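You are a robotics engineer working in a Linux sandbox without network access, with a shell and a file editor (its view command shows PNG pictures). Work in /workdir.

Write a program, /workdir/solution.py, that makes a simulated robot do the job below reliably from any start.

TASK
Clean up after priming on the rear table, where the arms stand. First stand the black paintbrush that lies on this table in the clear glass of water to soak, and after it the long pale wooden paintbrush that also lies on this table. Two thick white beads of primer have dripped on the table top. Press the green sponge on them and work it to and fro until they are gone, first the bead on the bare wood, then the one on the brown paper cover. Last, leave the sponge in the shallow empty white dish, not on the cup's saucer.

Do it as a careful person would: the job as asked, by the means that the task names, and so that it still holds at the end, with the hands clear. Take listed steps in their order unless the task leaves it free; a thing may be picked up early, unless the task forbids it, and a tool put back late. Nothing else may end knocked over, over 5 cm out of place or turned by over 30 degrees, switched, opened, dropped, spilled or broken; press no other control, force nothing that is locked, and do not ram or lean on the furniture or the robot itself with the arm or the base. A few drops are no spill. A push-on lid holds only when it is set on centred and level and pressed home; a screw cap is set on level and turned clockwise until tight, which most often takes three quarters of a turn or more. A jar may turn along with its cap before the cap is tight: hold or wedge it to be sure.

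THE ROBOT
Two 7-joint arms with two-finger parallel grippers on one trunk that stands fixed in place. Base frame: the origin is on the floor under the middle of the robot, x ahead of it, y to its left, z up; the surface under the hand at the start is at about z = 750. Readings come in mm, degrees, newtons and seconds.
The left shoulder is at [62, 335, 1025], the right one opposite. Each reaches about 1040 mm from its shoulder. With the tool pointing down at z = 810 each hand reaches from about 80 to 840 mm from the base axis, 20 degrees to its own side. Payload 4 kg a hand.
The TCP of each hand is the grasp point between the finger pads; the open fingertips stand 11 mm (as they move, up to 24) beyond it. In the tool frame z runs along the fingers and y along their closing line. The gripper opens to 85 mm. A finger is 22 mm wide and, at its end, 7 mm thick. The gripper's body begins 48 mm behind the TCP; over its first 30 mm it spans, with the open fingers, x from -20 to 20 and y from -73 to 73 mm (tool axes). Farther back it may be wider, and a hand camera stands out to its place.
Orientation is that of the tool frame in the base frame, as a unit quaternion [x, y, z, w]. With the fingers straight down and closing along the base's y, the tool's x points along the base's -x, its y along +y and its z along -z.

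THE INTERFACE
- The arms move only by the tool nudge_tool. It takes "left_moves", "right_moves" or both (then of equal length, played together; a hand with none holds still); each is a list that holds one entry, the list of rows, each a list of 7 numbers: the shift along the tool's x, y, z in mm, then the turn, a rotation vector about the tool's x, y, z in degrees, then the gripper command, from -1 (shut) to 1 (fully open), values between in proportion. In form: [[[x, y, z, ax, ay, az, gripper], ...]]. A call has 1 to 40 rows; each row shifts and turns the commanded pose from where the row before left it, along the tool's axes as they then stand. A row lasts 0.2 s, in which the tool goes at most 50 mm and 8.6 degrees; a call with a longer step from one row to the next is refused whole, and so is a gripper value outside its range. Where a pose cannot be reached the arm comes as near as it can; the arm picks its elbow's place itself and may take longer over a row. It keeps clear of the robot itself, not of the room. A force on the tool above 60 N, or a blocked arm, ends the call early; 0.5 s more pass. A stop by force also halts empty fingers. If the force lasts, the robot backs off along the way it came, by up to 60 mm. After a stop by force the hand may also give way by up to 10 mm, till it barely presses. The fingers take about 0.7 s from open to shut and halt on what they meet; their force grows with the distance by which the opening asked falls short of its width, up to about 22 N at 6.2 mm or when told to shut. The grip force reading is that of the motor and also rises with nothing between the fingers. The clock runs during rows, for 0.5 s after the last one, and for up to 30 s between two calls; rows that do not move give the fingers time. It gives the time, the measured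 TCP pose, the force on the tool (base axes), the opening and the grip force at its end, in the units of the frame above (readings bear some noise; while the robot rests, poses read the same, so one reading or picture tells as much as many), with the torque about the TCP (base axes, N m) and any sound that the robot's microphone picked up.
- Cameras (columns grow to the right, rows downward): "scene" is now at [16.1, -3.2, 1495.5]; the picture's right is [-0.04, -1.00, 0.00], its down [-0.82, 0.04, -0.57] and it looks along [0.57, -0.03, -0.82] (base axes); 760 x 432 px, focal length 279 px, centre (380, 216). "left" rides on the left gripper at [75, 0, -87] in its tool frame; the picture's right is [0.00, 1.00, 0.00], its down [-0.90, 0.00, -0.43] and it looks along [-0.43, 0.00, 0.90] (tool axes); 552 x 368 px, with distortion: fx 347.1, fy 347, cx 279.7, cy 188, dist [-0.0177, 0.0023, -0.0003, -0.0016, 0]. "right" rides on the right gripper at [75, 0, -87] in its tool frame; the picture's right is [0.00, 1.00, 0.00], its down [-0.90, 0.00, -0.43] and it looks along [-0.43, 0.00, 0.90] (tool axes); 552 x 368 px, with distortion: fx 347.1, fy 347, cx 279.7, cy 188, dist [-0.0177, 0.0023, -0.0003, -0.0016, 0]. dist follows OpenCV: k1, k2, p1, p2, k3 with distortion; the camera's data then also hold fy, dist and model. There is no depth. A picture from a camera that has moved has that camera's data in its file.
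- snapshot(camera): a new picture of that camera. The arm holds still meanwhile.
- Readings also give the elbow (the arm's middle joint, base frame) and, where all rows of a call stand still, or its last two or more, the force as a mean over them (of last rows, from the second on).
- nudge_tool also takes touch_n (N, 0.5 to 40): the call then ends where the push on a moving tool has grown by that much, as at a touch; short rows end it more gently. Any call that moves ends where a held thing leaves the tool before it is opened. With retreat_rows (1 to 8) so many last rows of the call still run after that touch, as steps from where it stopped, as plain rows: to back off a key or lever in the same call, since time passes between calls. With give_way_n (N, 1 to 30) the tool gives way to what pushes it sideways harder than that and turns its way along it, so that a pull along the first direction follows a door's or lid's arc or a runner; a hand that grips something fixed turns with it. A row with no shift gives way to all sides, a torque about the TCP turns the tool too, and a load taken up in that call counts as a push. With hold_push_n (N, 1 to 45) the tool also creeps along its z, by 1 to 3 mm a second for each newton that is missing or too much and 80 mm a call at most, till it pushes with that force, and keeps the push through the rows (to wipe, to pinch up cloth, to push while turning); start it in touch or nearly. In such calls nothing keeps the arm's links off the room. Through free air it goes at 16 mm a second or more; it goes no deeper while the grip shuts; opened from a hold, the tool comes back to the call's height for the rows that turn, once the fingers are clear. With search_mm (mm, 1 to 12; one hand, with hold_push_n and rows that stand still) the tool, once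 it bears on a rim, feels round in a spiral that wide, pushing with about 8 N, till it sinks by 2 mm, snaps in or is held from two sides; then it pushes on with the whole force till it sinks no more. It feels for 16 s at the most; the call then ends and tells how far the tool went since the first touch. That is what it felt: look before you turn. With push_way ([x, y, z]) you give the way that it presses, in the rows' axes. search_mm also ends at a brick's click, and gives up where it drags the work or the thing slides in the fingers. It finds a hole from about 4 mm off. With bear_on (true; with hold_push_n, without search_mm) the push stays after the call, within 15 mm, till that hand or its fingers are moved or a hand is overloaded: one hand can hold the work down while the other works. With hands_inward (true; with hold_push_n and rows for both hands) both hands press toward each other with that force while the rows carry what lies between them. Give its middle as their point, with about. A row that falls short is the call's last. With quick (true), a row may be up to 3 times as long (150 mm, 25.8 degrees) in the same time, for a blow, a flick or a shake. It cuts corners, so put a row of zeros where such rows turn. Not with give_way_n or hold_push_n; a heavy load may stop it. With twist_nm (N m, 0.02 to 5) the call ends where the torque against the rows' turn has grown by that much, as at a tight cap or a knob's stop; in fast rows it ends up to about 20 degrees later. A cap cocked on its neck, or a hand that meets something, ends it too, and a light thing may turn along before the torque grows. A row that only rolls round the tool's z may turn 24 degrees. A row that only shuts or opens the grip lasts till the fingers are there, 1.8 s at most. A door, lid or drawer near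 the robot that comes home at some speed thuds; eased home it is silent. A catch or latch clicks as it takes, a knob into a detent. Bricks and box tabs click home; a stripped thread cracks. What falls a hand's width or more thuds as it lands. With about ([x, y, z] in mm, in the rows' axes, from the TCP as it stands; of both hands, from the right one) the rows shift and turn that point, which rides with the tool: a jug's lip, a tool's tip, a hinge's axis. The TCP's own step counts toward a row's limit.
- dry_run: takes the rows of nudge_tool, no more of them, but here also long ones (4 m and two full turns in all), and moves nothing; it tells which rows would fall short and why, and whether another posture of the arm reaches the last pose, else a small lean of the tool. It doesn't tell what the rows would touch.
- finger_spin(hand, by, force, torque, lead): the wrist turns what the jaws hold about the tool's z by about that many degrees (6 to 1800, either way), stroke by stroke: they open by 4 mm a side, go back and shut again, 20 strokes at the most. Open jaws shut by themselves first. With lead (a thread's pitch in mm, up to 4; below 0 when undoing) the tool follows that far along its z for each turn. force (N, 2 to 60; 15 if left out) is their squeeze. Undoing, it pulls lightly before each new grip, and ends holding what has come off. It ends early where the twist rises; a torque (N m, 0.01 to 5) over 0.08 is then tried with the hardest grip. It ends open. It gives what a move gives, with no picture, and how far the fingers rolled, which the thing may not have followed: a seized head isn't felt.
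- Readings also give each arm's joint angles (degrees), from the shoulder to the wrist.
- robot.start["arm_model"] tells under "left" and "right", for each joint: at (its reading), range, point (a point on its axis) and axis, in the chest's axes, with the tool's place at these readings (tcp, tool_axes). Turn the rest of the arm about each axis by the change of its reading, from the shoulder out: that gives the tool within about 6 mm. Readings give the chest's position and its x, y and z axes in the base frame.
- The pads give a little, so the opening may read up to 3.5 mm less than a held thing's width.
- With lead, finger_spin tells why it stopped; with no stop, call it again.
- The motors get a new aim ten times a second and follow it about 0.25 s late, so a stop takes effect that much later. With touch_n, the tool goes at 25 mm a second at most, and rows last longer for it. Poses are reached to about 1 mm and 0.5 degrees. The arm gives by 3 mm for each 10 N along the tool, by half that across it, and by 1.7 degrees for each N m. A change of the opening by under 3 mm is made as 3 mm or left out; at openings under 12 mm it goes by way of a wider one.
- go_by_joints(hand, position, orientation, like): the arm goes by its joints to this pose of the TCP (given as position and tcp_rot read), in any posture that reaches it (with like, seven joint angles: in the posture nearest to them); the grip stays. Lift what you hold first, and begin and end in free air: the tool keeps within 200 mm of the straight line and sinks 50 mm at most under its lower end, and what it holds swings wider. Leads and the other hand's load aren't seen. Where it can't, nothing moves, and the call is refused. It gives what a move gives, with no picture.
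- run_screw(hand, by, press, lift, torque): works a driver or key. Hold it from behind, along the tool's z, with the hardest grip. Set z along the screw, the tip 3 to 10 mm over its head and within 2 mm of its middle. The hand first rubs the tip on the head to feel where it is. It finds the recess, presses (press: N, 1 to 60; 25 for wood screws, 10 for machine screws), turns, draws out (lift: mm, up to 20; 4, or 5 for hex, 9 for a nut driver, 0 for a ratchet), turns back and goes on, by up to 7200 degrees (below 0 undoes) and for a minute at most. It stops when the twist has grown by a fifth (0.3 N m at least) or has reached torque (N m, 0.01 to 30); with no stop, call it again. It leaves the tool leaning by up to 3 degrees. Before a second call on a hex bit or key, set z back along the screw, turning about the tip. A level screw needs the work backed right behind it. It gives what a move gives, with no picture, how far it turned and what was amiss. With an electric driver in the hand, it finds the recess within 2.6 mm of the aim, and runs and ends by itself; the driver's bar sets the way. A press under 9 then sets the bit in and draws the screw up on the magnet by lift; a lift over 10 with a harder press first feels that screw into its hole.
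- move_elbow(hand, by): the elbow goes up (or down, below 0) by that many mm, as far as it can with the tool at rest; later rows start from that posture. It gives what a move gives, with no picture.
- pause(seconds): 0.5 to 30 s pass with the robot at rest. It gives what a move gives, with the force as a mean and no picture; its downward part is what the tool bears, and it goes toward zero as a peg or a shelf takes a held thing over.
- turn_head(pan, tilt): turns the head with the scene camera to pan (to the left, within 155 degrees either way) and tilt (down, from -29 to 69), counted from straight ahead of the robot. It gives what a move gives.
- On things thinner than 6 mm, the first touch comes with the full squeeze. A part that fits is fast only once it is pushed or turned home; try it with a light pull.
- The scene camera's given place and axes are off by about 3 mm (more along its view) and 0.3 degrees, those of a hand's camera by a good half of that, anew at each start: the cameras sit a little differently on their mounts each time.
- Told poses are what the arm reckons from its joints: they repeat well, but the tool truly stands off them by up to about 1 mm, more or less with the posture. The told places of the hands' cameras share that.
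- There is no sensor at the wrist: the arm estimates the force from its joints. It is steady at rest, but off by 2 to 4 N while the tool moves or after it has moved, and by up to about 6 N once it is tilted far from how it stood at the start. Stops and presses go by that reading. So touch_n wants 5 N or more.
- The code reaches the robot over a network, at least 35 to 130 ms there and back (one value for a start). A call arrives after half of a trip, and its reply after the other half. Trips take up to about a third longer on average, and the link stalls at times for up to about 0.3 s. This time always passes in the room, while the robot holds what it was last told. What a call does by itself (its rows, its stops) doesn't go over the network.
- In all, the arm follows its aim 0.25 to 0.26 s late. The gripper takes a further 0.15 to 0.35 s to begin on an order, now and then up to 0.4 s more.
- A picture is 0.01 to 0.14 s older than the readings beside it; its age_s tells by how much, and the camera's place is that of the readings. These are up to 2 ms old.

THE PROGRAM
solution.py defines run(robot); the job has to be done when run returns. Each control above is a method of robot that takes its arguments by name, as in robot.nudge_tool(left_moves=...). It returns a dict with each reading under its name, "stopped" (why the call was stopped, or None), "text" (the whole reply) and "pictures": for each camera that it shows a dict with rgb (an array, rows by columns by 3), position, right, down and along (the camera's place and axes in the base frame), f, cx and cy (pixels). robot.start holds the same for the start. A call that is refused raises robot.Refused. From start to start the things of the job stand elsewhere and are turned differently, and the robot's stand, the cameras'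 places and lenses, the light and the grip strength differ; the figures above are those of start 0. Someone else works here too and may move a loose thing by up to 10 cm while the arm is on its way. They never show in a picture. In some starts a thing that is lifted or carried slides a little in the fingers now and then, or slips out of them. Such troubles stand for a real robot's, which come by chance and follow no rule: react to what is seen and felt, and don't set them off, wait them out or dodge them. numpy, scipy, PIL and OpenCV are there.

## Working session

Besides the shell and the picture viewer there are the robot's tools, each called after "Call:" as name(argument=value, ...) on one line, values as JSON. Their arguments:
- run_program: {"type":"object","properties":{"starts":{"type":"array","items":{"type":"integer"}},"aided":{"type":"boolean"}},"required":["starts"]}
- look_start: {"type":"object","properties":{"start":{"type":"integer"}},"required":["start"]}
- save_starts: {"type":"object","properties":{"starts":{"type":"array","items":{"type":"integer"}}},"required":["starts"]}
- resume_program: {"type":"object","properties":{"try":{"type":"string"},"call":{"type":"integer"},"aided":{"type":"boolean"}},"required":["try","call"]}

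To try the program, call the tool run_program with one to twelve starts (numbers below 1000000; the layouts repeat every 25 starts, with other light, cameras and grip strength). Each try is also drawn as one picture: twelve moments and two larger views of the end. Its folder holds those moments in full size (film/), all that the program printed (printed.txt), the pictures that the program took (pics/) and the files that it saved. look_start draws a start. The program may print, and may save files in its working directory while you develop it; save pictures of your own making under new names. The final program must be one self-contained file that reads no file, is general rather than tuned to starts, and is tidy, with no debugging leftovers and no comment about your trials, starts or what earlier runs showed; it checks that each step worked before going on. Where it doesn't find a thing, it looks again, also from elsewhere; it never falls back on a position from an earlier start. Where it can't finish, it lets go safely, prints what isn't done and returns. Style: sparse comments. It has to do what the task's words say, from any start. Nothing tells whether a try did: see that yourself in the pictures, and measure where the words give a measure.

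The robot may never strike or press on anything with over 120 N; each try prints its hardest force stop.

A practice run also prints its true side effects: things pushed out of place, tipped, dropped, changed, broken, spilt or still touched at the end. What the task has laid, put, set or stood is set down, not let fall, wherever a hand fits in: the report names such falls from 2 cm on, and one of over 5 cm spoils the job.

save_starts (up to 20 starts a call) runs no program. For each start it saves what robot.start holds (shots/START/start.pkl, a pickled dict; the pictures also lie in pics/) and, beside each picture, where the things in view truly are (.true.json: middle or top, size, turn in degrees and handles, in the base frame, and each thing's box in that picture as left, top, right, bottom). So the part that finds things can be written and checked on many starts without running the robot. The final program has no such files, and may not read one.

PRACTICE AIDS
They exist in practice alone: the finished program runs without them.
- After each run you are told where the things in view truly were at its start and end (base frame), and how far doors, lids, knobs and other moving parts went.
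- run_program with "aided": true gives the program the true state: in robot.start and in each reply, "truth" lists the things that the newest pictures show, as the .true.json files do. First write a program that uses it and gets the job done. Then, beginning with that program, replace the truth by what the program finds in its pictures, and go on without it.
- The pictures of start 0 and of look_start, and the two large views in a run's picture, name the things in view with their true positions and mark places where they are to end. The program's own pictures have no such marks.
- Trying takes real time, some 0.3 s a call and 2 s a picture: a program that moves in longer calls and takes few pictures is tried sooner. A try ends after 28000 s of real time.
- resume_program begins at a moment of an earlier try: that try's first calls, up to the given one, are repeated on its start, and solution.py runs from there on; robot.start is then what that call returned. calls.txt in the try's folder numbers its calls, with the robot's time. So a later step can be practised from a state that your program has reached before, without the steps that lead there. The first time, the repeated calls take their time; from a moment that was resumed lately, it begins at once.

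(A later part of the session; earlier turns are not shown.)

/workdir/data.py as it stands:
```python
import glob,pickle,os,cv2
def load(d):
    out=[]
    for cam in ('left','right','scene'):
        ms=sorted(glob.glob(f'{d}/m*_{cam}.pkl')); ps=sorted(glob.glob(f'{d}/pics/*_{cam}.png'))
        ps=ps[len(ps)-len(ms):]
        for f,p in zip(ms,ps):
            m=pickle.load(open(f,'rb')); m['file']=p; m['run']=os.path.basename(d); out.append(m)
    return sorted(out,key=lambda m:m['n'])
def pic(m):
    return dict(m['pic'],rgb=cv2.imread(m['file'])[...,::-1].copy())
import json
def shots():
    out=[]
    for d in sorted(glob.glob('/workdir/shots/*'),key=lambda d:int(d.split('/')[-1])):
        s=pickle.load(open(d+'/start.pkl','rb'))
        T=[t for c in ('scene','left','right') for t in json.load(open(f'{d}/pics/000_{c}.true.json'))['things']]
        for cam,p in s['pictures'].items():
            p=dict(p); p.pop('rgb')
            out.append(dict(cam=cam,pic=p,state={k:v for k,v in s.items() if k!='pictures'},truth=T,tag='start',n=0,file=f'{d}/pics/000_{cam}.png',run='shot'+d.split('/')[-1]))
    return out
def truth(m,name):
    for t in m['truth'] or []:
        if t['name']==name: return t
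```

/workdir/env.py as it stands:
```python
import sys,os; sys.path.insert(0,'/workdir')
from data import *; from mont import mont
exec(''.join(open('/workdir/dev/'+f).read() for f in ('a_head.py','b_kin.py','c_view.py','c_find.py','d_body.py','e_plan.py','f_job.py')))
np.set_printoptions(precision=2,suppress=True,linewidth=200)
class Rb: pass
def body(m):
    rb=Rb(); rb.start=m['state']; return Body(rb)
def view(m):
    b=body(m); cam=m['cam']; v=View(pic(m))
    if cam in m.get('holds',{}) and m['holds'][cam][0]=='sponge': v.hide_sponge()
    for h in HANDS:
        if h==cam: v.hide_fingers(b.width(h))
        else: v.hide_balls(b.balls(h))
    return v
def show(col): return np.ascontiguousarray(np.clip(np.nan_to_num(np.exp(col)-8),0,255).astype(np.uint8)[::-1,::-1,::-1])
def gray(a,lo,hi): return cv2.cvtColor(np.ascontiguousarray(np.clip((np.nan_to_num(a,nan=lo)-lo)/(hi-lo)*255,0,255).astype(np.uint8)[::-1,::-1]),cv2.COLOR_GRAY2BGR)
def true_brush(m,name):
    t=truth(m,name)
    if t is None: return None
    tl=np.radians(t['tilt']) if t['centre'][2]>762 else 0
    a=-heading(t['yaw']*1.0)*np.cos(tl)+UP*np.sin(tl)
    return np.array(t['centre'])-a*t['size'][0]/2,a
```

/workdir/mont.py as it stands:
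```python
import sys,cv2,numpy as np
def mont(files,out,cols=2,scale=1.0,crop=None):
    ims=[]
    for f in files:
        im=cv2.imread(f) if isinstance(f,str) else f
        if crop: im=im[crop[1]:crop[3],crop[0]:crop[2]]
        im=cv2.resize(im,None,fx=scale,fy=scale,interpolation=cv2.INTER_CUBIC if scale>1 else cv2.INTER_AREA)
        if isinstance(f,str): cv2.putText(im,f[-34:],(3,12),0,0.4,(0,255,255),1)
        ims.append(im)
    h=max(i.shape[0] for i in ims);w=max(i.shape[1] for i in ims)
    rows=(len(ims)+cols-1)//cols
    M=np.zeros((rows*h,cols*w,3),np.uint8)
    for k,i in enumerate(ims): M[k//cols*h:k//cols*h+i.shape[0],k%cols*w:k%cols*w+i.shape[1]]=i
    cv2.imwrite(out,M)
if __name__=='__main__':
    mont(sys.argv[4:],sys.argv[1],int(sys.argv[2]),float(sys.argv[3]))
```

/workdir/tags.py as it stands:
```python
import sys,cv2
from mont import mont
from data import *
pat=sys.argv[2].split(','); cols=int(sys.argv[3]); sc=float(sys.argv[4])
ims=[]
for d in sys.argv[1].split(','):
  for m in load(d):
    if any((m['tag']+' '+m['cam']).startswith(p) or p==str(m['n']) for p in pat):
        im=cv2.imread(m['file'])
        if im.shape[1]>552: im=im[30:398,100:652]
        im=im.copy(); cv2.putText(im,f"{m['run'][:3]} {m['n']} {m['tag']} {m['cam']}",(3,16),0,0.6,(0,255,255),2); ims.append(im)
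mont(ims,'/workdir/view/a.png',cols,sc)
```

```bash
cd /workdir; for s in 9 2; do echo == $s; grep -v "rub z\|confirm glass\|strongest \[put\|yellow\|sponge_hand\|\[rub\]\|survey\|fit_standing black\|confirm pale.*None\|refused" runs/007_start$s/printed.txt | cut -c1-215 | awk '/Done: leave/{exit} {print}' | sed 's/sponge in tool.*//' ; done | head -120; sed -n 36,46p runs/007_start4/calls.txt
```

```text
== 9
#14 t=28 confirm black brush guess (0.73 [ 629.1 -154.5  755.5] 5/0) -> (0.79 [ 635.4 -157.6  755.5] 5/0) true [631.0, -157.0, 755.0] 5.0 [748.0, 762.0]
#20 t=40 feel [pick] left 4.3 F [-1.3, 0.9, 1.4] touch
#21 t=41 pick right 10 {'for_glass': True} z [   0.2    0.  -100. ] y 0 fit 0.72 tip [142.9   0.2  19.5] w 11.2 true [631.0, -155.0, 755.0] 5.0 [748.0, 762.0]
#27 t=53 strongest [watch] (0.78 [675.5 265.1 841. ] -180/0) true [675.0, 264.0, 796.0] -136.0 [750.0, 842.0]
#27 t=53 fit_held 0.55 dtip [-2.1  1.   6.1] mid [624.9 314.3 971.2] (0.55 [666.1 271.9 880.3] -46/57) nominal [627.5 311.1 966.3] side 0.47 w [11.2] true [627.0, 311.0, 966.0] -45.0 [870.0, 1061.0]
#28 t=60 feel [stand] left 1.3 F [-1.9, 1.0, 1.7] 
#29 t=60 strongest [stand] (0.59 [676.4 265.2 841. ] -180/0) true [675.0, 264.0, 796.0] -136.0 [750.0, 842.0]
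Done: stand the black brush in the glass
#43 t=85 confirm pale brush guess (0.51 [ 613.4 -429.4  755.5] 13/0) -> (0.81 [ 613.4 -430.8  755.5] 12/0) true [608.0, -431.0, 756.0] 12.0 [748.0, 764.0]
#49 t=98 feel [pick] left 4.3 F [-0.7, 1.1, 2.0] touch
#50 t=100 pick right 10 {'for_glass': True} z [  -0.2    0.2 -100. ] y -0 fit 0.67 tip [157.7  -0.3  18.9] w 12.8 true [607.0, -428.0, 756.0] 12.0 [748.0, 764.0]
#56 t=114 strongest [watch] (0.73 [675.7 265.2 841. ] -180/0) true [675.0, 264.0, 796.0] -136.0 [750.0, 842.0]
#56 t=114 fit_held 0.33 dtip [ 3.8 -1.7  2.2] mid [714.1 207.2 998.3] (0.33 [673.2 247.9 875.2] 135/65) nominal [709.3 209.1 996.5] side 0.79 w [12.8] true [709.0, 208.0, 998.0] 136.0 [871.0, 1125.0]
#59 t=117 strongest [watch] (0.70 [676. 265. 841.] -180/0) true [675.0, 264.0, 796.0] -136.0 [750.0, 842.0]
#59 t=117 fit_held 0.17 dtip [-2.   1.  -1.6] mid [707.3 210.4 995. ] (0.17 [667.7 250.8 871.3] 134/65) nominal [709.6 209.3 996.5] side 0.66 w [12.8] true [709.0, 208.0, 999.0] 135.0 [872.0, 1126.0]
#62 t=120 strongest [watch] (0.56 [676.4 265.1 841. ] -180/0) true [675.0, 264.0, 796.0] -136.0 [750.0, 842.0]
#62 t=120 fit_held 0.57 dtip [-0.2 -1.2  5.4] mid [ 710.6  207.8 1001.7] (0.57 [669.6 248.5 878.6] 135/65) nominal [709.7 209.2 996.7] side 0.93 w [12.8] true [709.0, 208.0, 999.0] 135.0 [872.0, 1126.0]
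#63 t=125 feel [stand] left 39.2 F [-0.1, -0.2, -1.9] touch
#64 t=125 strongest [stand] (0.56 [676.2 265.9 841. ] -180/0) true [675.0, 264.0, 796.0] -136.0 [750.0, 842.0]
#70 t=132 strongest [watch] (0.73 [675.5 265.3 841. ] -180/0) true [675.0, 264.0, 796.0] -136.0 [750.0, 842.0]
#70 t=132 fit_held 0.24 dtip [-2.7  1.2 -1.6] mid [707.1 211.4 996.1] (0.24 [666.3 251.4 872.7] 136/65) nominal [708.9 210.4 998. ] side 0.79 w [12.8] true [709.0, 209.0, 1000.0] 136.0 [873.0, 1127.0]
#73 t=134 strongest [watch] (0.71 [676. 265. 841.] -180/0) true [675.0, 264.0, 796.0] -136.0 [750.0, 842.0]
#73 t=134 fit_held 0.23 dtip [ 2.9 -1.2  1.4] mid [714.1 208.4 998.2] (0.23 [672.1 248.5 875.2] 136/65) nominal [709.1 210.  997.6] side 0.67 w [12.8] true [709.0, 209.0, 999.0] 136.0 [872.0, 1126.0]
#76 t=137 strongest [watch] (0.58 [675.9 265.5 841. ] -180/0) true [675.0, 264.0, 796.0] -136.0 [750.0, 842.0]
#76 t=137 fit_held 0.52 dtip [-1.  -0.7  4.5] mid [ 709.8  208.4 1001.4] (0.52 [668.4 248.6 878.3] 136/65) nominal [709.3 209.5 997.5] side 0.93 w [12.8] true [709.0, 209.0, 999.0] 136.0 [872.0, 1127.0]
#77 t=144 feel [stand] left 1.5 F [-2.7, 0.0, -1.6] 
#78 t=144 strongest [stand] (0.58 [675.9 265.8 841. ] -180/0) true [675.0, 264.0, 796.0] -136.0 [750.0, 842.0]
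#87 t=163 fit_standing pale brush mid [682.2 314.6 877.3] (0.38 [687.2 246.  760. ] -86/60) true [707.0, 224.0, 875.0] 139.0 [760.0, 991.0]
#90 t=167 fit_standing pale brush mid [646.  305.8 880. ] (0.32 [675.6 248.9 760. ] -62/62) true [707.0, 224.0, 875.0] 139.0 [760.0, 991.0]
Trouble: the pale brush is not seen standing in the glass
#98 t=179 fit_standing pale brush mid [681.7 312.4 884.7] (0.43 [689.  258.6 760. ] -82/66) true [707.0, 224.0, 875.0] 139.0 [760.0, 991.0]
#101 t=183 fit_standing pale brush mid [649.8 308.5 873.3] (0.31 [677.2 238.5 760. ] -69/56) true [707.0, 224.0, 875.0] 139.0 [760.0, 991.0]
Trouble: the pale brush was not found
Not done: stand the pale brush in the glass; wipe the bead off the wood; wipe the bead off the paper; leave the sponge in the dish; check the brushes and clear the hands
time 392.9 calls 303
== 2
#12 t=26 confirm black brush guess (0.86 [775.1 424.5 755.5] 86/0) -> (0.86 [760.1 416.5 755.5] 87/0) true [759.0, 418.0, 755.0] 87.0 [748.0, 762.0]
#18 t=37 feel [pick] left 4.7 F [0.5, 0.9, 1.2] touch
#19 t=39 pick left 10 {'for_glass': True} z [  -0.1    0.1 -100. ] y -0 fit 0.72 tip [144.1  -0.1  19.7] w 10.9 true [760.0, 418.0, 755.0] 88.0 [748.0, 762.0]
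#25 t=58 strongest [watch] (0.58 [401.7 470.9 841. ] -180/0) true [399.0, 466.0, 796.0] -176.0 [750.0, 842.0]
#25 t=58 fit_held 0.73 dtip [ 2.5 -4.3  1.6] mid [368.6 518.6 965.7] (0.73 [398.4 466.6 875.2] -60/56) nominal [367.4 520.7 965.7] side 0.75 w [10.9] true [367.0, 520.0, 966.0] -60.0 [872.0, 1060.0]
#26 t=64 feel [stand] left 1.3 F [-0.3, 1.6, 0.2] 
#27 t=64 strongest [stand] (0.58 [401.3 470.9 841. ] -180/0) true [399.0, 466.0, 796.0] -176.0 [750.0, 842.0]
Done: stand the black brush in the glass
#41 t=91 confirm pale brush guess (0.60 [ 693.2 -262.   755.5] -175/0) -> (0.79 [ 677.5 -260.8  755.5] -175/0) true [676.0, -260.0, 756.0] -175.0 [748.0, 764.0]
#47 t=103 feel [pick] left 5.2 F [0.6, 0.8, 4.3] touch
#48 t=104 pick right 10 {'for_glass': True} z [  -0.2   -0.4 -100. ] y 0 fit 0.84 tip [-157.3    1.2   20.4] w 12.9 true [676.0, -262.0, 756.0] -176.0 [748.0, 764.0]
#54 t=117 strongest [watch] (0.55 [397.5 463.4 841. ] -180/0) true [399.0, 466.0, 796.0] -176.0 [750.0, 842.0]
#54 t=117 fit_held 0.58 dtip [-1.5 -2.2  7.2] mid [ 350.3  506.2 1005.7] (0.58 [379.  457.6 882. ] -59/65) nominal [351.7 508.7 998.3] side 0.46 w [12.9] true [350.0, 508.0, 997.0] -61.0 [870.0, 1125.0]
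#55 t=122 feel [stand] left 54.0 F [3.1, 1.1, -1.0] touch
#56 t=122 strongest [stand] (0.45 [397.4 463.  841. ] -180/0) true [399.0, 466.0, 796.0] -176.0 [750.0, 842.0]
#62 t=127 strongest [watch] (0.57 [397.9 463.2 841. ] -180/0) true [399.0, 466.0, 796.0] -176.0 [750.0, 842.0]
#62 t=127 fit_held 0.60 dtip [-1.1 -0.9  5.2] mid [ 351.9  507.4 1003.1] (0.60 [381.2 459.1 879.4] -59/65) nominal [353.1 510.  997.3] side 0.46 w [12.9] true [351.0, 508.0, 996.0] -61.0 [869.0, 1122.0]
#63 t=134 feel [stand] left 1.7 F [1.5, 2.5, 3.7] 
#64 t=134 strongest [stand] (0.32 [397.6 463.4 841. ] -180/0) true [399.0, 466.0, 796.0] -176.0 [750.0, 842.0]
#73 t=149 fit_standing pale brush mid [372.6 507.5 873.3] (0.51 [404.9 439.6 760. ] -65/56) true [369.0, 508.0, 876.0] -67.0 [759.0, 992.0]
Done: stand the pale brush in the glass
#80 t=157 confirm bead of primer guess (0.94 [371.6 284.2 750. ] -74/0) -> (0.98 [361.8 278.3 750. ] -75/0) 
#85 t=167 confirm bead of primer guess (0.89 [747.7 -79.2 750. ] -74/0) -> (0.97 [729.9 -80.8 750. ] -74/0) 
#88 t=170 confirm sponge guess (0.63 [ 536.3 -174.1  750. ] 179/0) -> (0.76 [ 521.1 -175.7  750. ] 177/0) true [523.0, -174.0, 766.0] None 782.0
#106 t=213 white_marks left 565 seen 0.97 
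#109 t=215 white_marks left 469 seen 0.79 
#119 t=241 white_marks left 302 seen 0.98 
#129 t=268 white_marks left 48 seen 0.97 
#139 t=294 white_marks left 68 seen 0.97 
Trouble: primer is left after wiping
#144 t=307 feel [lay_down] left 2.1 F [1.2, 0.6, 5.0] 
#153 t=323 confirm sponge guess (0.67 [498.5 -91.  750. ] -150/0) -> (0.80 [485.4 -94.1 750. ] -154/0) true [485.0, -92.0, 766.0] None 782.0
#171 t=367 white_marks left 17 seen 0.95 
#174 t=369 white_marks left 5 seen 0.71 
#184 t=394 white_marks left 33 seen 0.96 
#187 t=396 white_marks left 3 seen 0.69 
#197 t=422 white_marks left 39 seen 0.95 
#200 t=424 white_marks left 9 seen 0.68 
#210 t=449 white_marks left 57 seen 0.96 
#213 t=451 white_marks left 15 seen 0.67 
Trouble: primer is left after wiping
#218 t=464 feel [lay_down] left 3.4 F [2.1, 1.9, 5.0] 
  #222 go_by_joints
#227 t=482 confirm sponge guess (0.75 [ 419.1 -176.2  750. ] -68/0) -> (0.78 [ 406. -177.  750.] -65/0) true [407.0, -176.0, 766.0] None 782.0
#246 t=526 white_marks left 137 seen 0.97 
#249 t=528 white_marks left 17 seen 0.82 
#259 t=553 white_marks left 69 seen 0.98 
#269 t=579 white_marks left 121 seen 0.97 
#279 t=604 white_marks left 68 seen 0.97 
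Trouble: primer is left after wiping
#284 t=616 feel [lay_down] left 1.8 F [-0.3, -0.4, 3.4] 
#293 t=634 confirm sponge guess (0.67 [496.5 -95.1 750. ] 150/0) -> (0.79 [483.6 -98.  750. ] -32/0) true [484.0, -95.0, 766.0] None 782.0
#311 t=677 white_marks left 94 seen 0.98 
#321 t=703 white_marks left 80 seen 0.98 
#331 t=728 white_marks left 45 seen 0.97 
#341 t=754 white_marks left 99 seen 0.97 
Trouble: primer is left after wiping
#346 t=766 feel [lay_down] left 2.5 F [1.1, 0.6, 3.4] 
#355 t=784 confirm sponge guess (0.60 [574.  -16.2 750. ] -30/0) -> (0.70 [561.3 -21.1 750. ] 153/0) true [560.0, -18.0, 766.0] None 782.0
#372 t=822 white_marks left 0 seen 0.95 
#375 t=824 white_marks left 11 seen 0.72 
Done: wipe the bead off the wood
#385 t=850 white_marks left 0 seen 0.97 
#388 t=852 white_marks left 0 seen 0.64 
Done: wipe the bead off the paper
#391 t=857 confirm dish guess (0.58 [ 475.7 -384.3  765. ] -180/0) -> (0.79 [ 465.2 -383.6  765. ] -180/0) true [466.0, -384.0, 758.0] -27.0 [750.0, 766.0]
Trouble: the sponge cannot be brought to the dish
#396 t=870 feel [lay_down] left 3.8 F [-0.1, -0.8, 3.1] 
#405 t=887 confirm sponge guess (0.61 [ 493.7 -101.2  750. ] -120/0) -> (0.81 [ 480.9 -104.2  750. ] -116/0) true [481.0, -102.0, 766.0] None 782.0
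#416 t=904 confirm dish guess (0.79 [ 465.2 -383.6  765. ] -180/0) -> (0.78 [ 470.7 -387.8  765. ] -180/0) true [466.0, -384.0, 758.0] -27.0 [750.0, 766.0]
#421 t=914 feel [put_away] left 1.7 F [0.0, -0.2, 2.8] 
36 64.9 s nudge_tool
37 65.0 s snapshot
38 66.8 s nudge_tool
39 68.3 s nudge_tool
40 71.4 s nudge_tool
41 73.1 s nudge_tool
42 74.8 s pause
43 77.0 s nudge_tool
44 78.9 s nudge_tool
45 79.0 s dry_run
46 83.1 s nudge_tool
```

```bash
cd /workdir; python tags.py runs/007_start8,runs/007_start4,runs/007_start10,runs/007_start9,runs/007_start2 "watch:pale" 4 0.72
```

```text
(no output)
```

View /workdir/view/a.png

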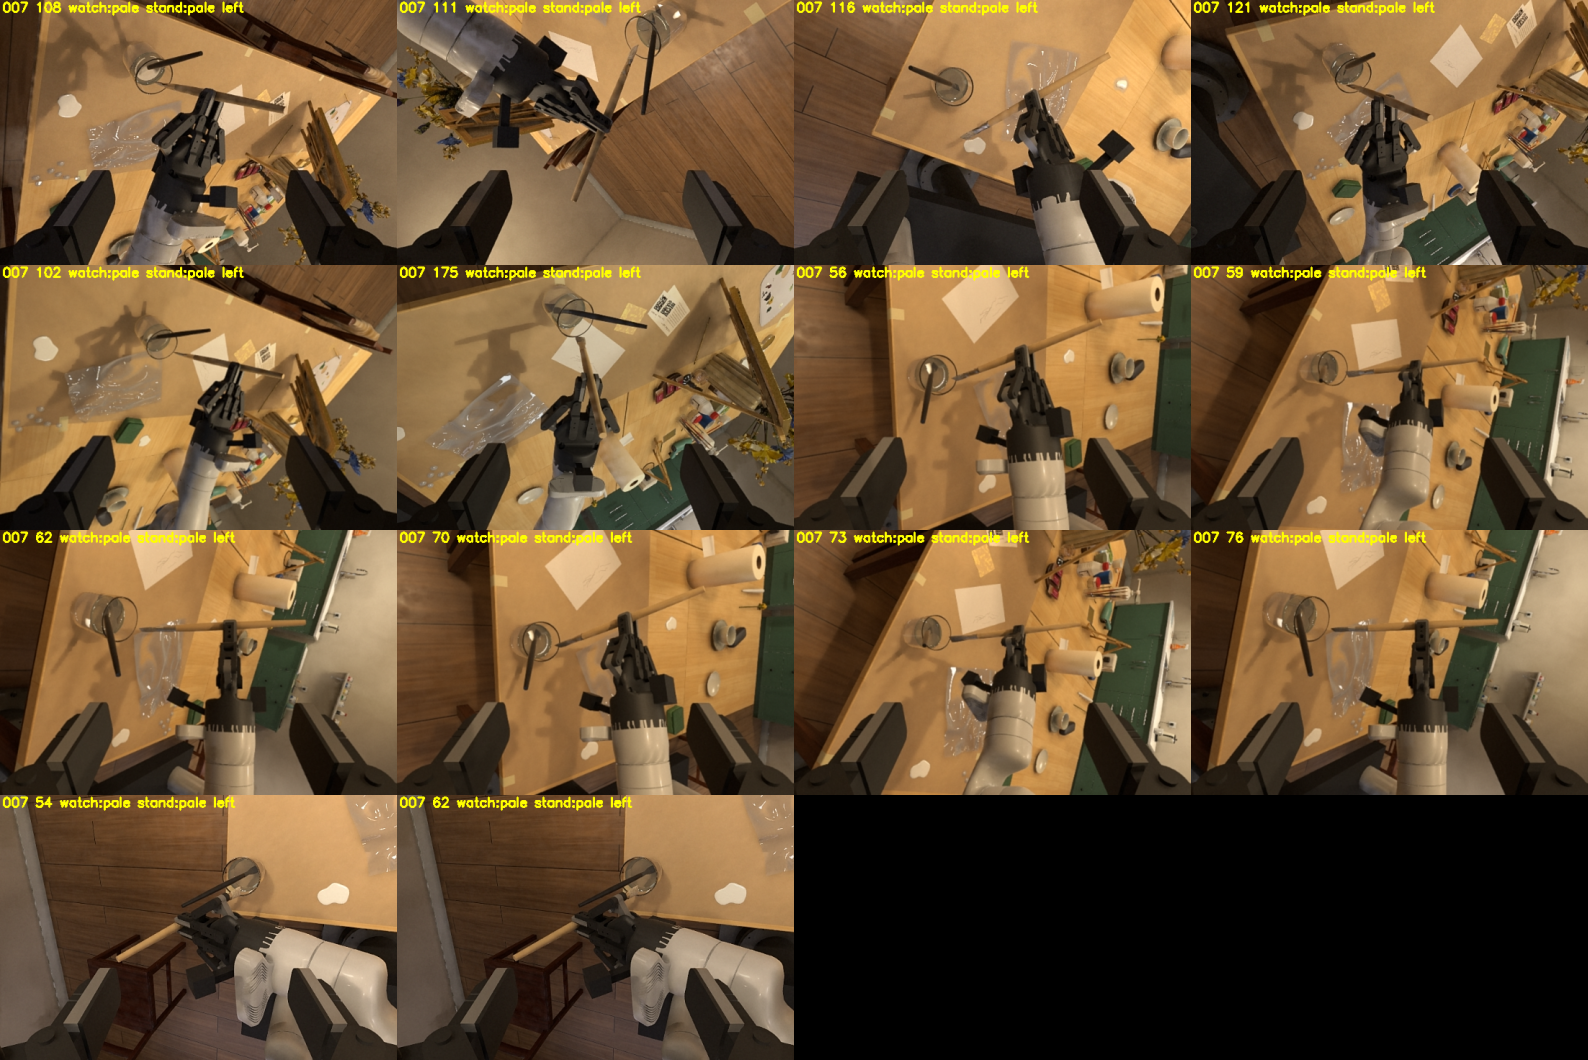

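```bash
cd /workdir; python - <<'E'
from env import *
fs=sorted(glob.glob('runs/007_start2/marks*.png'))
fs=[f for f in fs if int(f[-7:-4]) in (106,119,129,139,171,184,197,210,246,259,269,279,311,321,331,341,372)]+[f'runs/007_start8/marks{n}.png' for n in (168,178,201)]+[f'runs/007_start4/marks{n}.png' for n in (146,169)]+['runs/007_start10/marks219.png','runs/007_start10/marks222.png']
ims=[]
for f in fs:
    im=cv2.imread(f); im=np.hstack([im[38:238,38:238],im[38:238,314:514]]); cv2.putText(im,f[9:16]+f[-7:-4],(3,12),0,.45,(0,255,255),1); ims.append(im)
mont(ims,'view/a.png',4,1)
E
grep "rub\|white_marks" runs/007_start2/printed.txt | head -34 | cut -c1-120; grep "rub\|white_marks" runs/007_start4/printed.txt | head -9 | cut -c1-120
```

```text
   rub z 105.19999999999993 [0.8, -1.3, 1.1]
#100 t=194 feel [rub] left 5.4 F [-1.2, -2.2, 8.9] 
   rub z 7.2999999999999545 [6.1, 5.7, 9.3]
   rub z 6.199999999999932 [-4.6, -4.2, 10.0]
#106 t=213 white_marks left 565 seen 0.97 sponge in tool [ 4.2 -0.1 28.5] w 39.4 g 5.2
#109 t=215 white_marks left 469 seen 0.79 sponge in tool [ 5.   0.3 29.3] w 39.4 g 5.4
#113 t=222 feel [rub] left 6.2 F [0.4, 0.1, 8.0] 
   rub z 6.2999999999999545 [7.3, 1.1, 9.9]
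   rub z 5.099999999999909 [-6.5, -2.0, 10.0]
#119 t=241 white_marks left 302 seen 0.98 sponge in tool [ 4.4 -0.2 29.1] w 38.8 g 5.4
#123 t=248 feel [rub] left 6.1 F [1.2, 1.1, 9.5] 
   rub z 4.599999999999909 [5.7, 1.0, 10.2]
   rub z 3.199999999999932 [-5.1, -2.8, 11.8]
#129 t=268 white_marks left 48 seen 0.97 sponge in tool [ 4.  -0.7 28.6] w 38.8 g 6.0
#133 t=275 feel [rub] left 5.9 F [0.2, -0.3, 9.4] 
   rub z 4.699999999999932 [7.1, -1.3, 7.2]
   rub z 4.099999999999909 [-4.3, -0.5, 10.0]
#139 t=294 white_marks left 68 seen 0.97 sponge in tool [ 4.8 -0.9 28.2] w 39.1 g 5.5
   rub z 104.60000000000002 [0.3, -2.1, 0.1]
#165 t=348 feel [rub] left 4.6 F [-2.1, 0.8, 8.2] 
   rub z 6.5 [2.2, 4.5, 7.3]
   rub z 5.0 [-2.1, -3.2, 8.9]
#171 t=367 white_marks left 17 seen 0.95 sponge in tool [ 2.7  0.1 28.8] w 39.1 g 4.9
#174 t=369 white_marks left 5 seen 0.71 sponge in tool [ 0.9  0.3 28.3] w 39.1 g 5.1
#178 t=376 feel [rub] left 6.1 F [-0.8, -1.0, 7.9] 
   rub z 5.7000000000000455 [3.2, 8.1, 9.8]
   rub z 4.399999999999977 [-4.2, -5.1, 10.6]
#184 t=394 white_marks left 33 seen 0.96 sponge in tool [ 1.8 -0.2 28.4] w 39.1 g 5.1
#187 t=396 white_marks left 3 seen 0.69 sponge in tool [ 2.1  0.8 28.2] w 39.1 g 4.9
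#191 t=403 feel [rub] left 5.6 F [-0.4, 0.2, 7.9] 
   rub z 5.300000000000068 [3.6, 6.8, 8.2]
   rub z 3.5 [-3.1, -4.6, 8.4]
#197 t=422 white_marks left 39 seen 0.95 sponge in tool [ 2.3  0.3 28.6] w 39.1 g 5.5
#200 t=424 white_marks left 9 seen 0.68 sponge in tool [ 2.7  0.4 28.7] w 39.1 g 5.4
#140 t=245 feel [rub] left 5.2 F [-0.7, -2.0, 5.2] 
   rub z 7.0 [0.2, 3.5, 4.9]
   rub z 6.0 [-3.2, -6.3, 5.9]
#146 t=264 white_marks left 286 seen 0.96 sponge in tool [ 0.4  1.1 28.4] w 38.8 g 5.6
#149 t=266 white_marks left 282 seen 0.63 sponge in tool [ 1.4  0.5 29.3] w 38.8 g 5.8
#153 t=273 feel [rub] left 5.4 F [-2.5, -2.7, 5.3] 
   rub z 6.599999999999909 [0.3, 5.3, 4.3]
   rub z 5.2999999999999545 [-1.9, -7.6, 5.9]
#159 t=293 white_marks left 0 seen 0.97 sponge in tool [ 0.6  0.7 28.5] w 38.8 g 6.4
```

View /workdir/view/a.png

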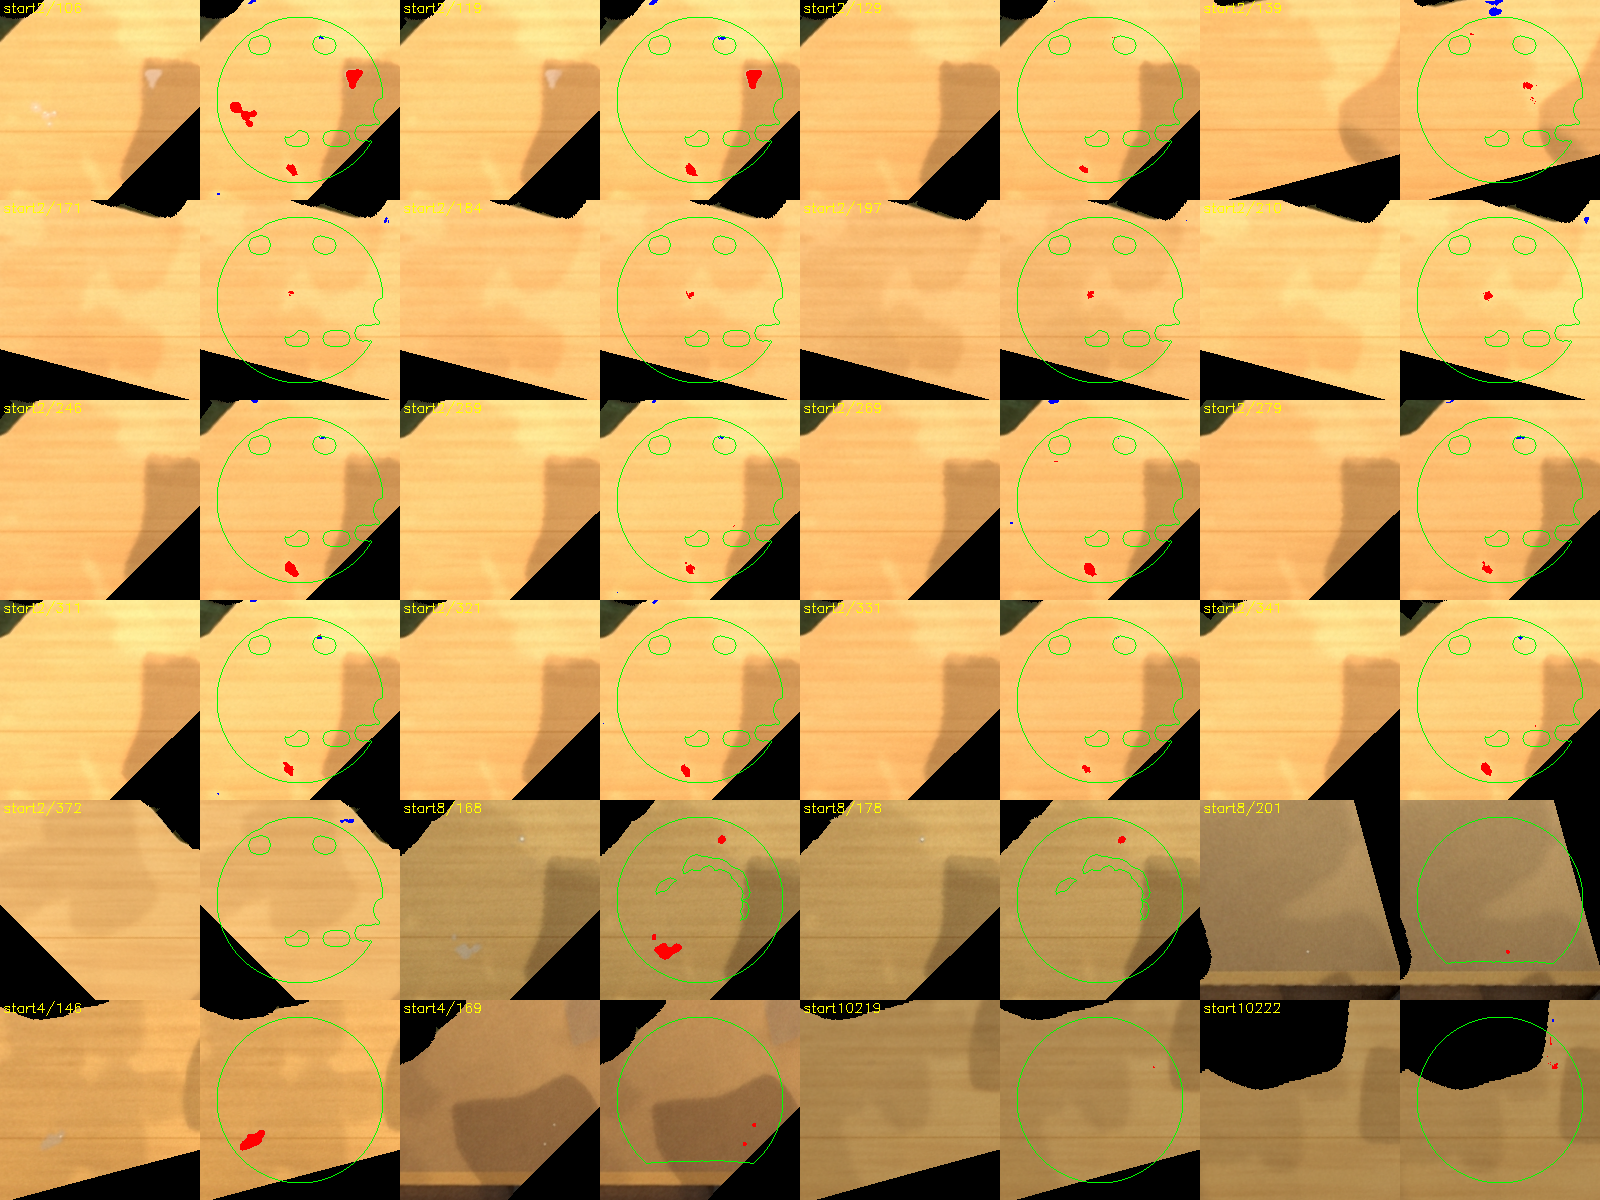

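```bash
cd /workdir && ls && ls dev runs && wc -l dev/*.py && cat dev/a_head.py dev/b_kin.py
```

```text
build.sh
clean.py
data.py
dev
env.py
evalp.py
mont.py
old
pics
runs
shots
solution.py
start0
sub.py
tags.py
view
dev:
a_head.py
b_kin.py
c_find.py
c_view.py
d_body.py
e_plan.py
f_job.py
x_aided.py
x_log.py

runs:
002_start0
003_start0
004_start5
005_start11
005_start4
005_start8
006_start0
007_start10
007_start2
007_start4
007_start8
007_start9
   86 dev/a_head.py
  130 dev/b_kin.py
  302 dev/c_find.py
   64 dev/c_view.py
  213 dev/d_body.py
   94 dev/e_plan.py
  488 dev/f_job.py
  118 dev/x_aided.py
   91 dev/x_log.py
 1586 total
"""Stand two paintbrushes in the water glass, wipe up two beads of primer, leave the sponge in the dish."""
from collections import namedtuple
from functools import partial
from itertools import product

import cv2
import numpy as np
from scipy.optimize import minimize
from scipy.spatial.transform import Rotation

HANDS = ("left", "right")
OTHER = {"left": "right", "right": "left"}
SIDE = {"left": 1.0, "right": -1.0}
UP = np.array([0.0, 0.0, 1.0])

# Lengths are in mm, angles in degrees.
TABLE = 750.0
GLASS_RIM, GLASS_FLOOR, GLASS_RADIUS = TABLE + 92, TABLE + 9, 38.5
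SPONGE_SIZE = np.array([88.0, 60.0, 31.0])
DISH_RIM, DISH_RADIUS = TABLE + 15, 55.0
ROLL_TOP, ROLL_RADIUS = TABLE + 225, 55.0
CAMERA_AT = np.array([75.0, 0.0, -87.0])
CAMERA_AXES = np.array([[0.0, 1.0, 0.0], [-0.903, 0.0, -0.43], [-0.43, 0.0, 0.903]])
NO_BALLS = np.zeros((0, 4))


class Trouble(Exception):
    """A step did not work."""


def unit(v):
    v = np.asarray(v, float)
    return v / np.maximum(np.linalg.norm(v, axis=-1, keepdims=True), 1e-9)


def heading(degrees):
    a = np.radians(degrees)
    return np.stack([np.cos(a), np.sin(a), np.zeros_like(a)], -1)


def turned(axis, degrees):
    v = np.asarray(axis, float) * np.radians(degrees)[..., None]
    return Rotation.from_rotvec(v.reshape(-1, 3)).as_matrix().reshape(v.shape + (3,))


def rotvec(R):
    return Rotation.from_matrix(R.reshape(-1, 3, 3)).as_rotvec().reshape(R.shape[:-1])


def flip(R):
    return np.swapaxes(R, -1, -2)


def apply(R, v):
    return (R @ np.asarray(v, float)[..., None])[..., 0]


def frame(x, z):
    x, z = np.broadcast_arrays(x, unit(z))
    y = unit(np.cross(z, x))
    return np.stack([np.cross(y, z), y, z], -1)


def at_height(p, z):
    return np.array([p[0], p[1], z], float)


def level(v):
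    return v * [1, 1, 0]


def apart(p, q):
    return np.linalg.norm(level(p - q), axis=-1)


def cheapest(cost, count):
    return np.argsort(cost)[:min(count, np.isfinite(cost).sum())]


def grid(*values):
    return np.array(list(product(*values)), float).T


def finger_reach(opening):
    return np.interp(opening, [17, 30, 43, 60, 85], [24.2, 23.6, 22.1, 18.9, 11.0])


# ---------------------------------------------------------------- arm model and paths

def hand_balls(opening):
    """Balls (x, y, z, radius) that cover the hand, in the tool frame; the first four are the finger pads."""
    w, tip = opening / 2, finger_reach(opening)
    pads = [(0, s * (w + 3), z, 11) for z in (tip - 11, tip - 28) for s in (1, -1)]
    links = [(0, s * y, z, 20) for y, z in ((w + 12, tip - 50), (34 + 0.45 * w, -64)) for s in (1, -1)]
    body = [(0, 0, -72, 30), (0, 0, -105, 42), (0, 0, -150, 46), (0, 0, -205, 46), (0, 0, -260, 48)]
    cameras = [(78, 0, -98, 27), (52, 0, -125, 24), (52, 25, -165, 30), (52, -25, -165, 30)]
    return np.array(pads + links + body + cameras, float)


class Arm:
    """Kinematics of one arm, for many postures at once."""

    def __init__(self, start, hand):
        model = start["arm_model"][hand]
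        axes, origin = np.array(start["chest axes"]), np.array(start["chest position"])
        self.side = SIDE[hand]
        self.at = np.array(model["at"])
        self.low, self.high = np.array(model["range"]).T
        self.points = np.array(model["point"]) @ axes + origin
        self.axes = unit(np.array(model["axis"]) @ axes)
        self.tcp = np.array(model["tcp"]) @ axes + origin
        x, _, z = np.array(model["tool_axes"]) @ axes
        self.rot = frame(x, z)
        self.cross = np.array([np.cross(np.eye(3), w) for w in self.axes])
        self.shoulder = self.points[1]
        self.wrist_back = np.linalg.norm(self.points[5] - self.tcp)

    def forward(self, q):
        turn = np.radians(q - self.at)
        R = np.broadcast_to(np.eye(3), q.shape[:-1] + (3, 3))
        t = np.zeros(q.shape[:-1] + (3,))
        points, axes = [], []
        for i, K in enumerate(self.cross):
            points.append(R @ self.points[i] + t)
            axes.append(R @ self.axes[i])
            a = turn[..., i, None, None]
            R = R @ (np.eye(3) + np.sin(a) * K + (1 - np.cos(a)) * (K @ K))
            t = points[-1] - R @ self.points[i]
        return R @ self.tcp + t, R @ self.rot, np.stack(points, -2), np.stack(axes, -2)

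    def solve(self, q, p, R, steps):
        """Damped least squares from q; spare motion lifts the elbow and eases joints off their ends."""
        for step in range(steps + 1):
            tcp, rot, points, axes = self.forward(q)
            error = np.concatenate([(p - tcp) / 300, 0.5 * np.cross(flip(rot), flip(R)).sum(-2)], -1)
            if step == steps:
                return q, 300 * np.linalg.norm(error, axis=-1)
            J = flip(np.concatenate([np.cross(axes, tcp[:, None] - points) / 300, axes], -1))
            wish = np.zeros_like(q)
            if step == 0:
                wish[:, :3] = np.cross(axes[:, :3], points[:, 3:4] - points[:, :3]) @ [0, self.side * 4e-4, 1e-3]
                wish += 0.01 * (np.clip(self.low + 25 - q, 0, None) - np.clip(q - self.high + 25, 0, None))
            rest = (error - apply(J, wish))[..., None]
            move = wish + (flip(J) @ np.linalg.solve(J @ flip(J) + 1e-3 * np.eye(6), rest))[..., 0]
            move /= np.maximum(1, np.abs(move).max(-1, keepdims=True) / 0.35)
            q = np.clip(q + np.degrees(move), self.low + 3, self.high - 3)

    def track(self, q, P, R):
        """Postures along paths (path, step, ...), and each path's worst miss."""
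        q = np.broadcast_to(q, (len(P), 7))
        postures, worst = [], np.zeros(len(P))
        for k in range(P.shape[1]):
            q, miss = self.solve(q, P[:, k], R[:, k], 4)
            postures.append(q)
            worst = np.maximum(worst, miss)
        return np.stack(postures, 1), worst

    def stretch(self, p, R):
        return np.linalg.norm(p - self.wrist_back * R[..., 2] - self.shoulder, axis=-1)

    def strain(self, Q):
        """Cost of postures near a joint's end, and of much joint travel."""
        room = np.minimum(Q - self.low, self.high - Q).min(1)
        tight = np.clip(1 - room / [30, 20, 30, 18, 35, 18, 40], 0, None)
        return 4 * (tight ** 2).sum(-1) + np.abs(np.diff(Q, axis=1)).sum((1, 2)) / 400

    def balls(self, q, opening):
        """Centres and radii of balls that cover the hand and the arm."""
        tcp, rot, points, _ = self.forward(q)
        hand = hand_balls(opening)
        share = np.linspace(0, 1, 6)[:, None]
        links = [points[..., a:a + 1, :] * (1 - share) + points[..., b:b + 1, :] * share for a, b in ((3, 5), (1, 3))]
        centres = np.concatenate([tcp[..., None, :] + hand[:, :3] @ flip(rot)] + links, -2)
        return centres, np.concatenate([hand[:, 3], np.full(6, 52.0), np.full(6, 58.0)])


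def sweep(p0, R0, p1, R1, steps, long_way=False, arch=0.0):
    """Poses after (p0, R0) up to (p1, R1): the tool's z swings the short way and the tool rolls either way round."""
    p0, p1 = np.broadcast_arrays(np.atleast_2d(p0), np.atleast_2d(p1))
    R0, R1 = np.broadcast_to(R0, p0.shape + (3,)), np.broadcast_to(R1, p0.shape + (3,))
    z0, z1 = R0[..., 2], R1[..., 2]
    axis = unit(np.cross(z0, z1))
    swing = np.degrees(np.arccos(np.clip((z0 * z1).sum(-1), -1, 1)))
    left = flip(turned(axis, swing) @ R0) @ R1
    roll = np.degrees(np.arctan2(left[:, 1, 0], left[:, 0, 0]))
    roll = np.where(long_way, roll - np.copysign(360, roll), roll)
    t = np.arange(1, steps + 1) / steps
    P = p0[:, None] + t[:, None] * (p1 - p0)[:, None]
    P[..., 2] += np.reshape(arch, (-1, 1)) * np.sin(np.pi * t) ** 0.7
    return P, turned(axis[:, None], swing[:, None] * t) @ R0[:, None] @ turned(UP, roll[:, None] * t)


def joined(*legs):
    return tuple(np.concatenate(part, 1) for part in zip(*legs))


def gap_to_balls(centres, radii, balls):
    """Least gap between the last axis of given balls and other balls (x, y, z, radius)."""
    gap = np.full(centres.shape[:-1], 1e3)
    for ball in balls:
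        gap = np.minimum(gap, np.linalg.norm(centres - ball[:3], axis=-1) - ball[3])
    return (gap - radii).min(-1)


def gap_to_post(centres, radii, middle, radius, top):
    out = np.linalg.norm(centres[..., :2] - middle[:2], axis=-1) - radius
    over = centres[..., 2] - top
    gap = np.hypot(np.maximum(out, 0), np.maximum(over, 0)) + np.minimum(np.maximum(out, over), 0)
    return (gap - radii).min(-1)



def gap_to_lines(a, b, balls):
    way, offset = (b - a)[..., None, :], balls[:, :3] - a[..., None, :]
    share = np.clip((offset * way).sum(-1) / (way * way).sum(-1), 0.1, 1)
    return (np.linalg.norm(offset - share[..., None] * way, axis=-1) - balls[:, 3]).min(-1)
```

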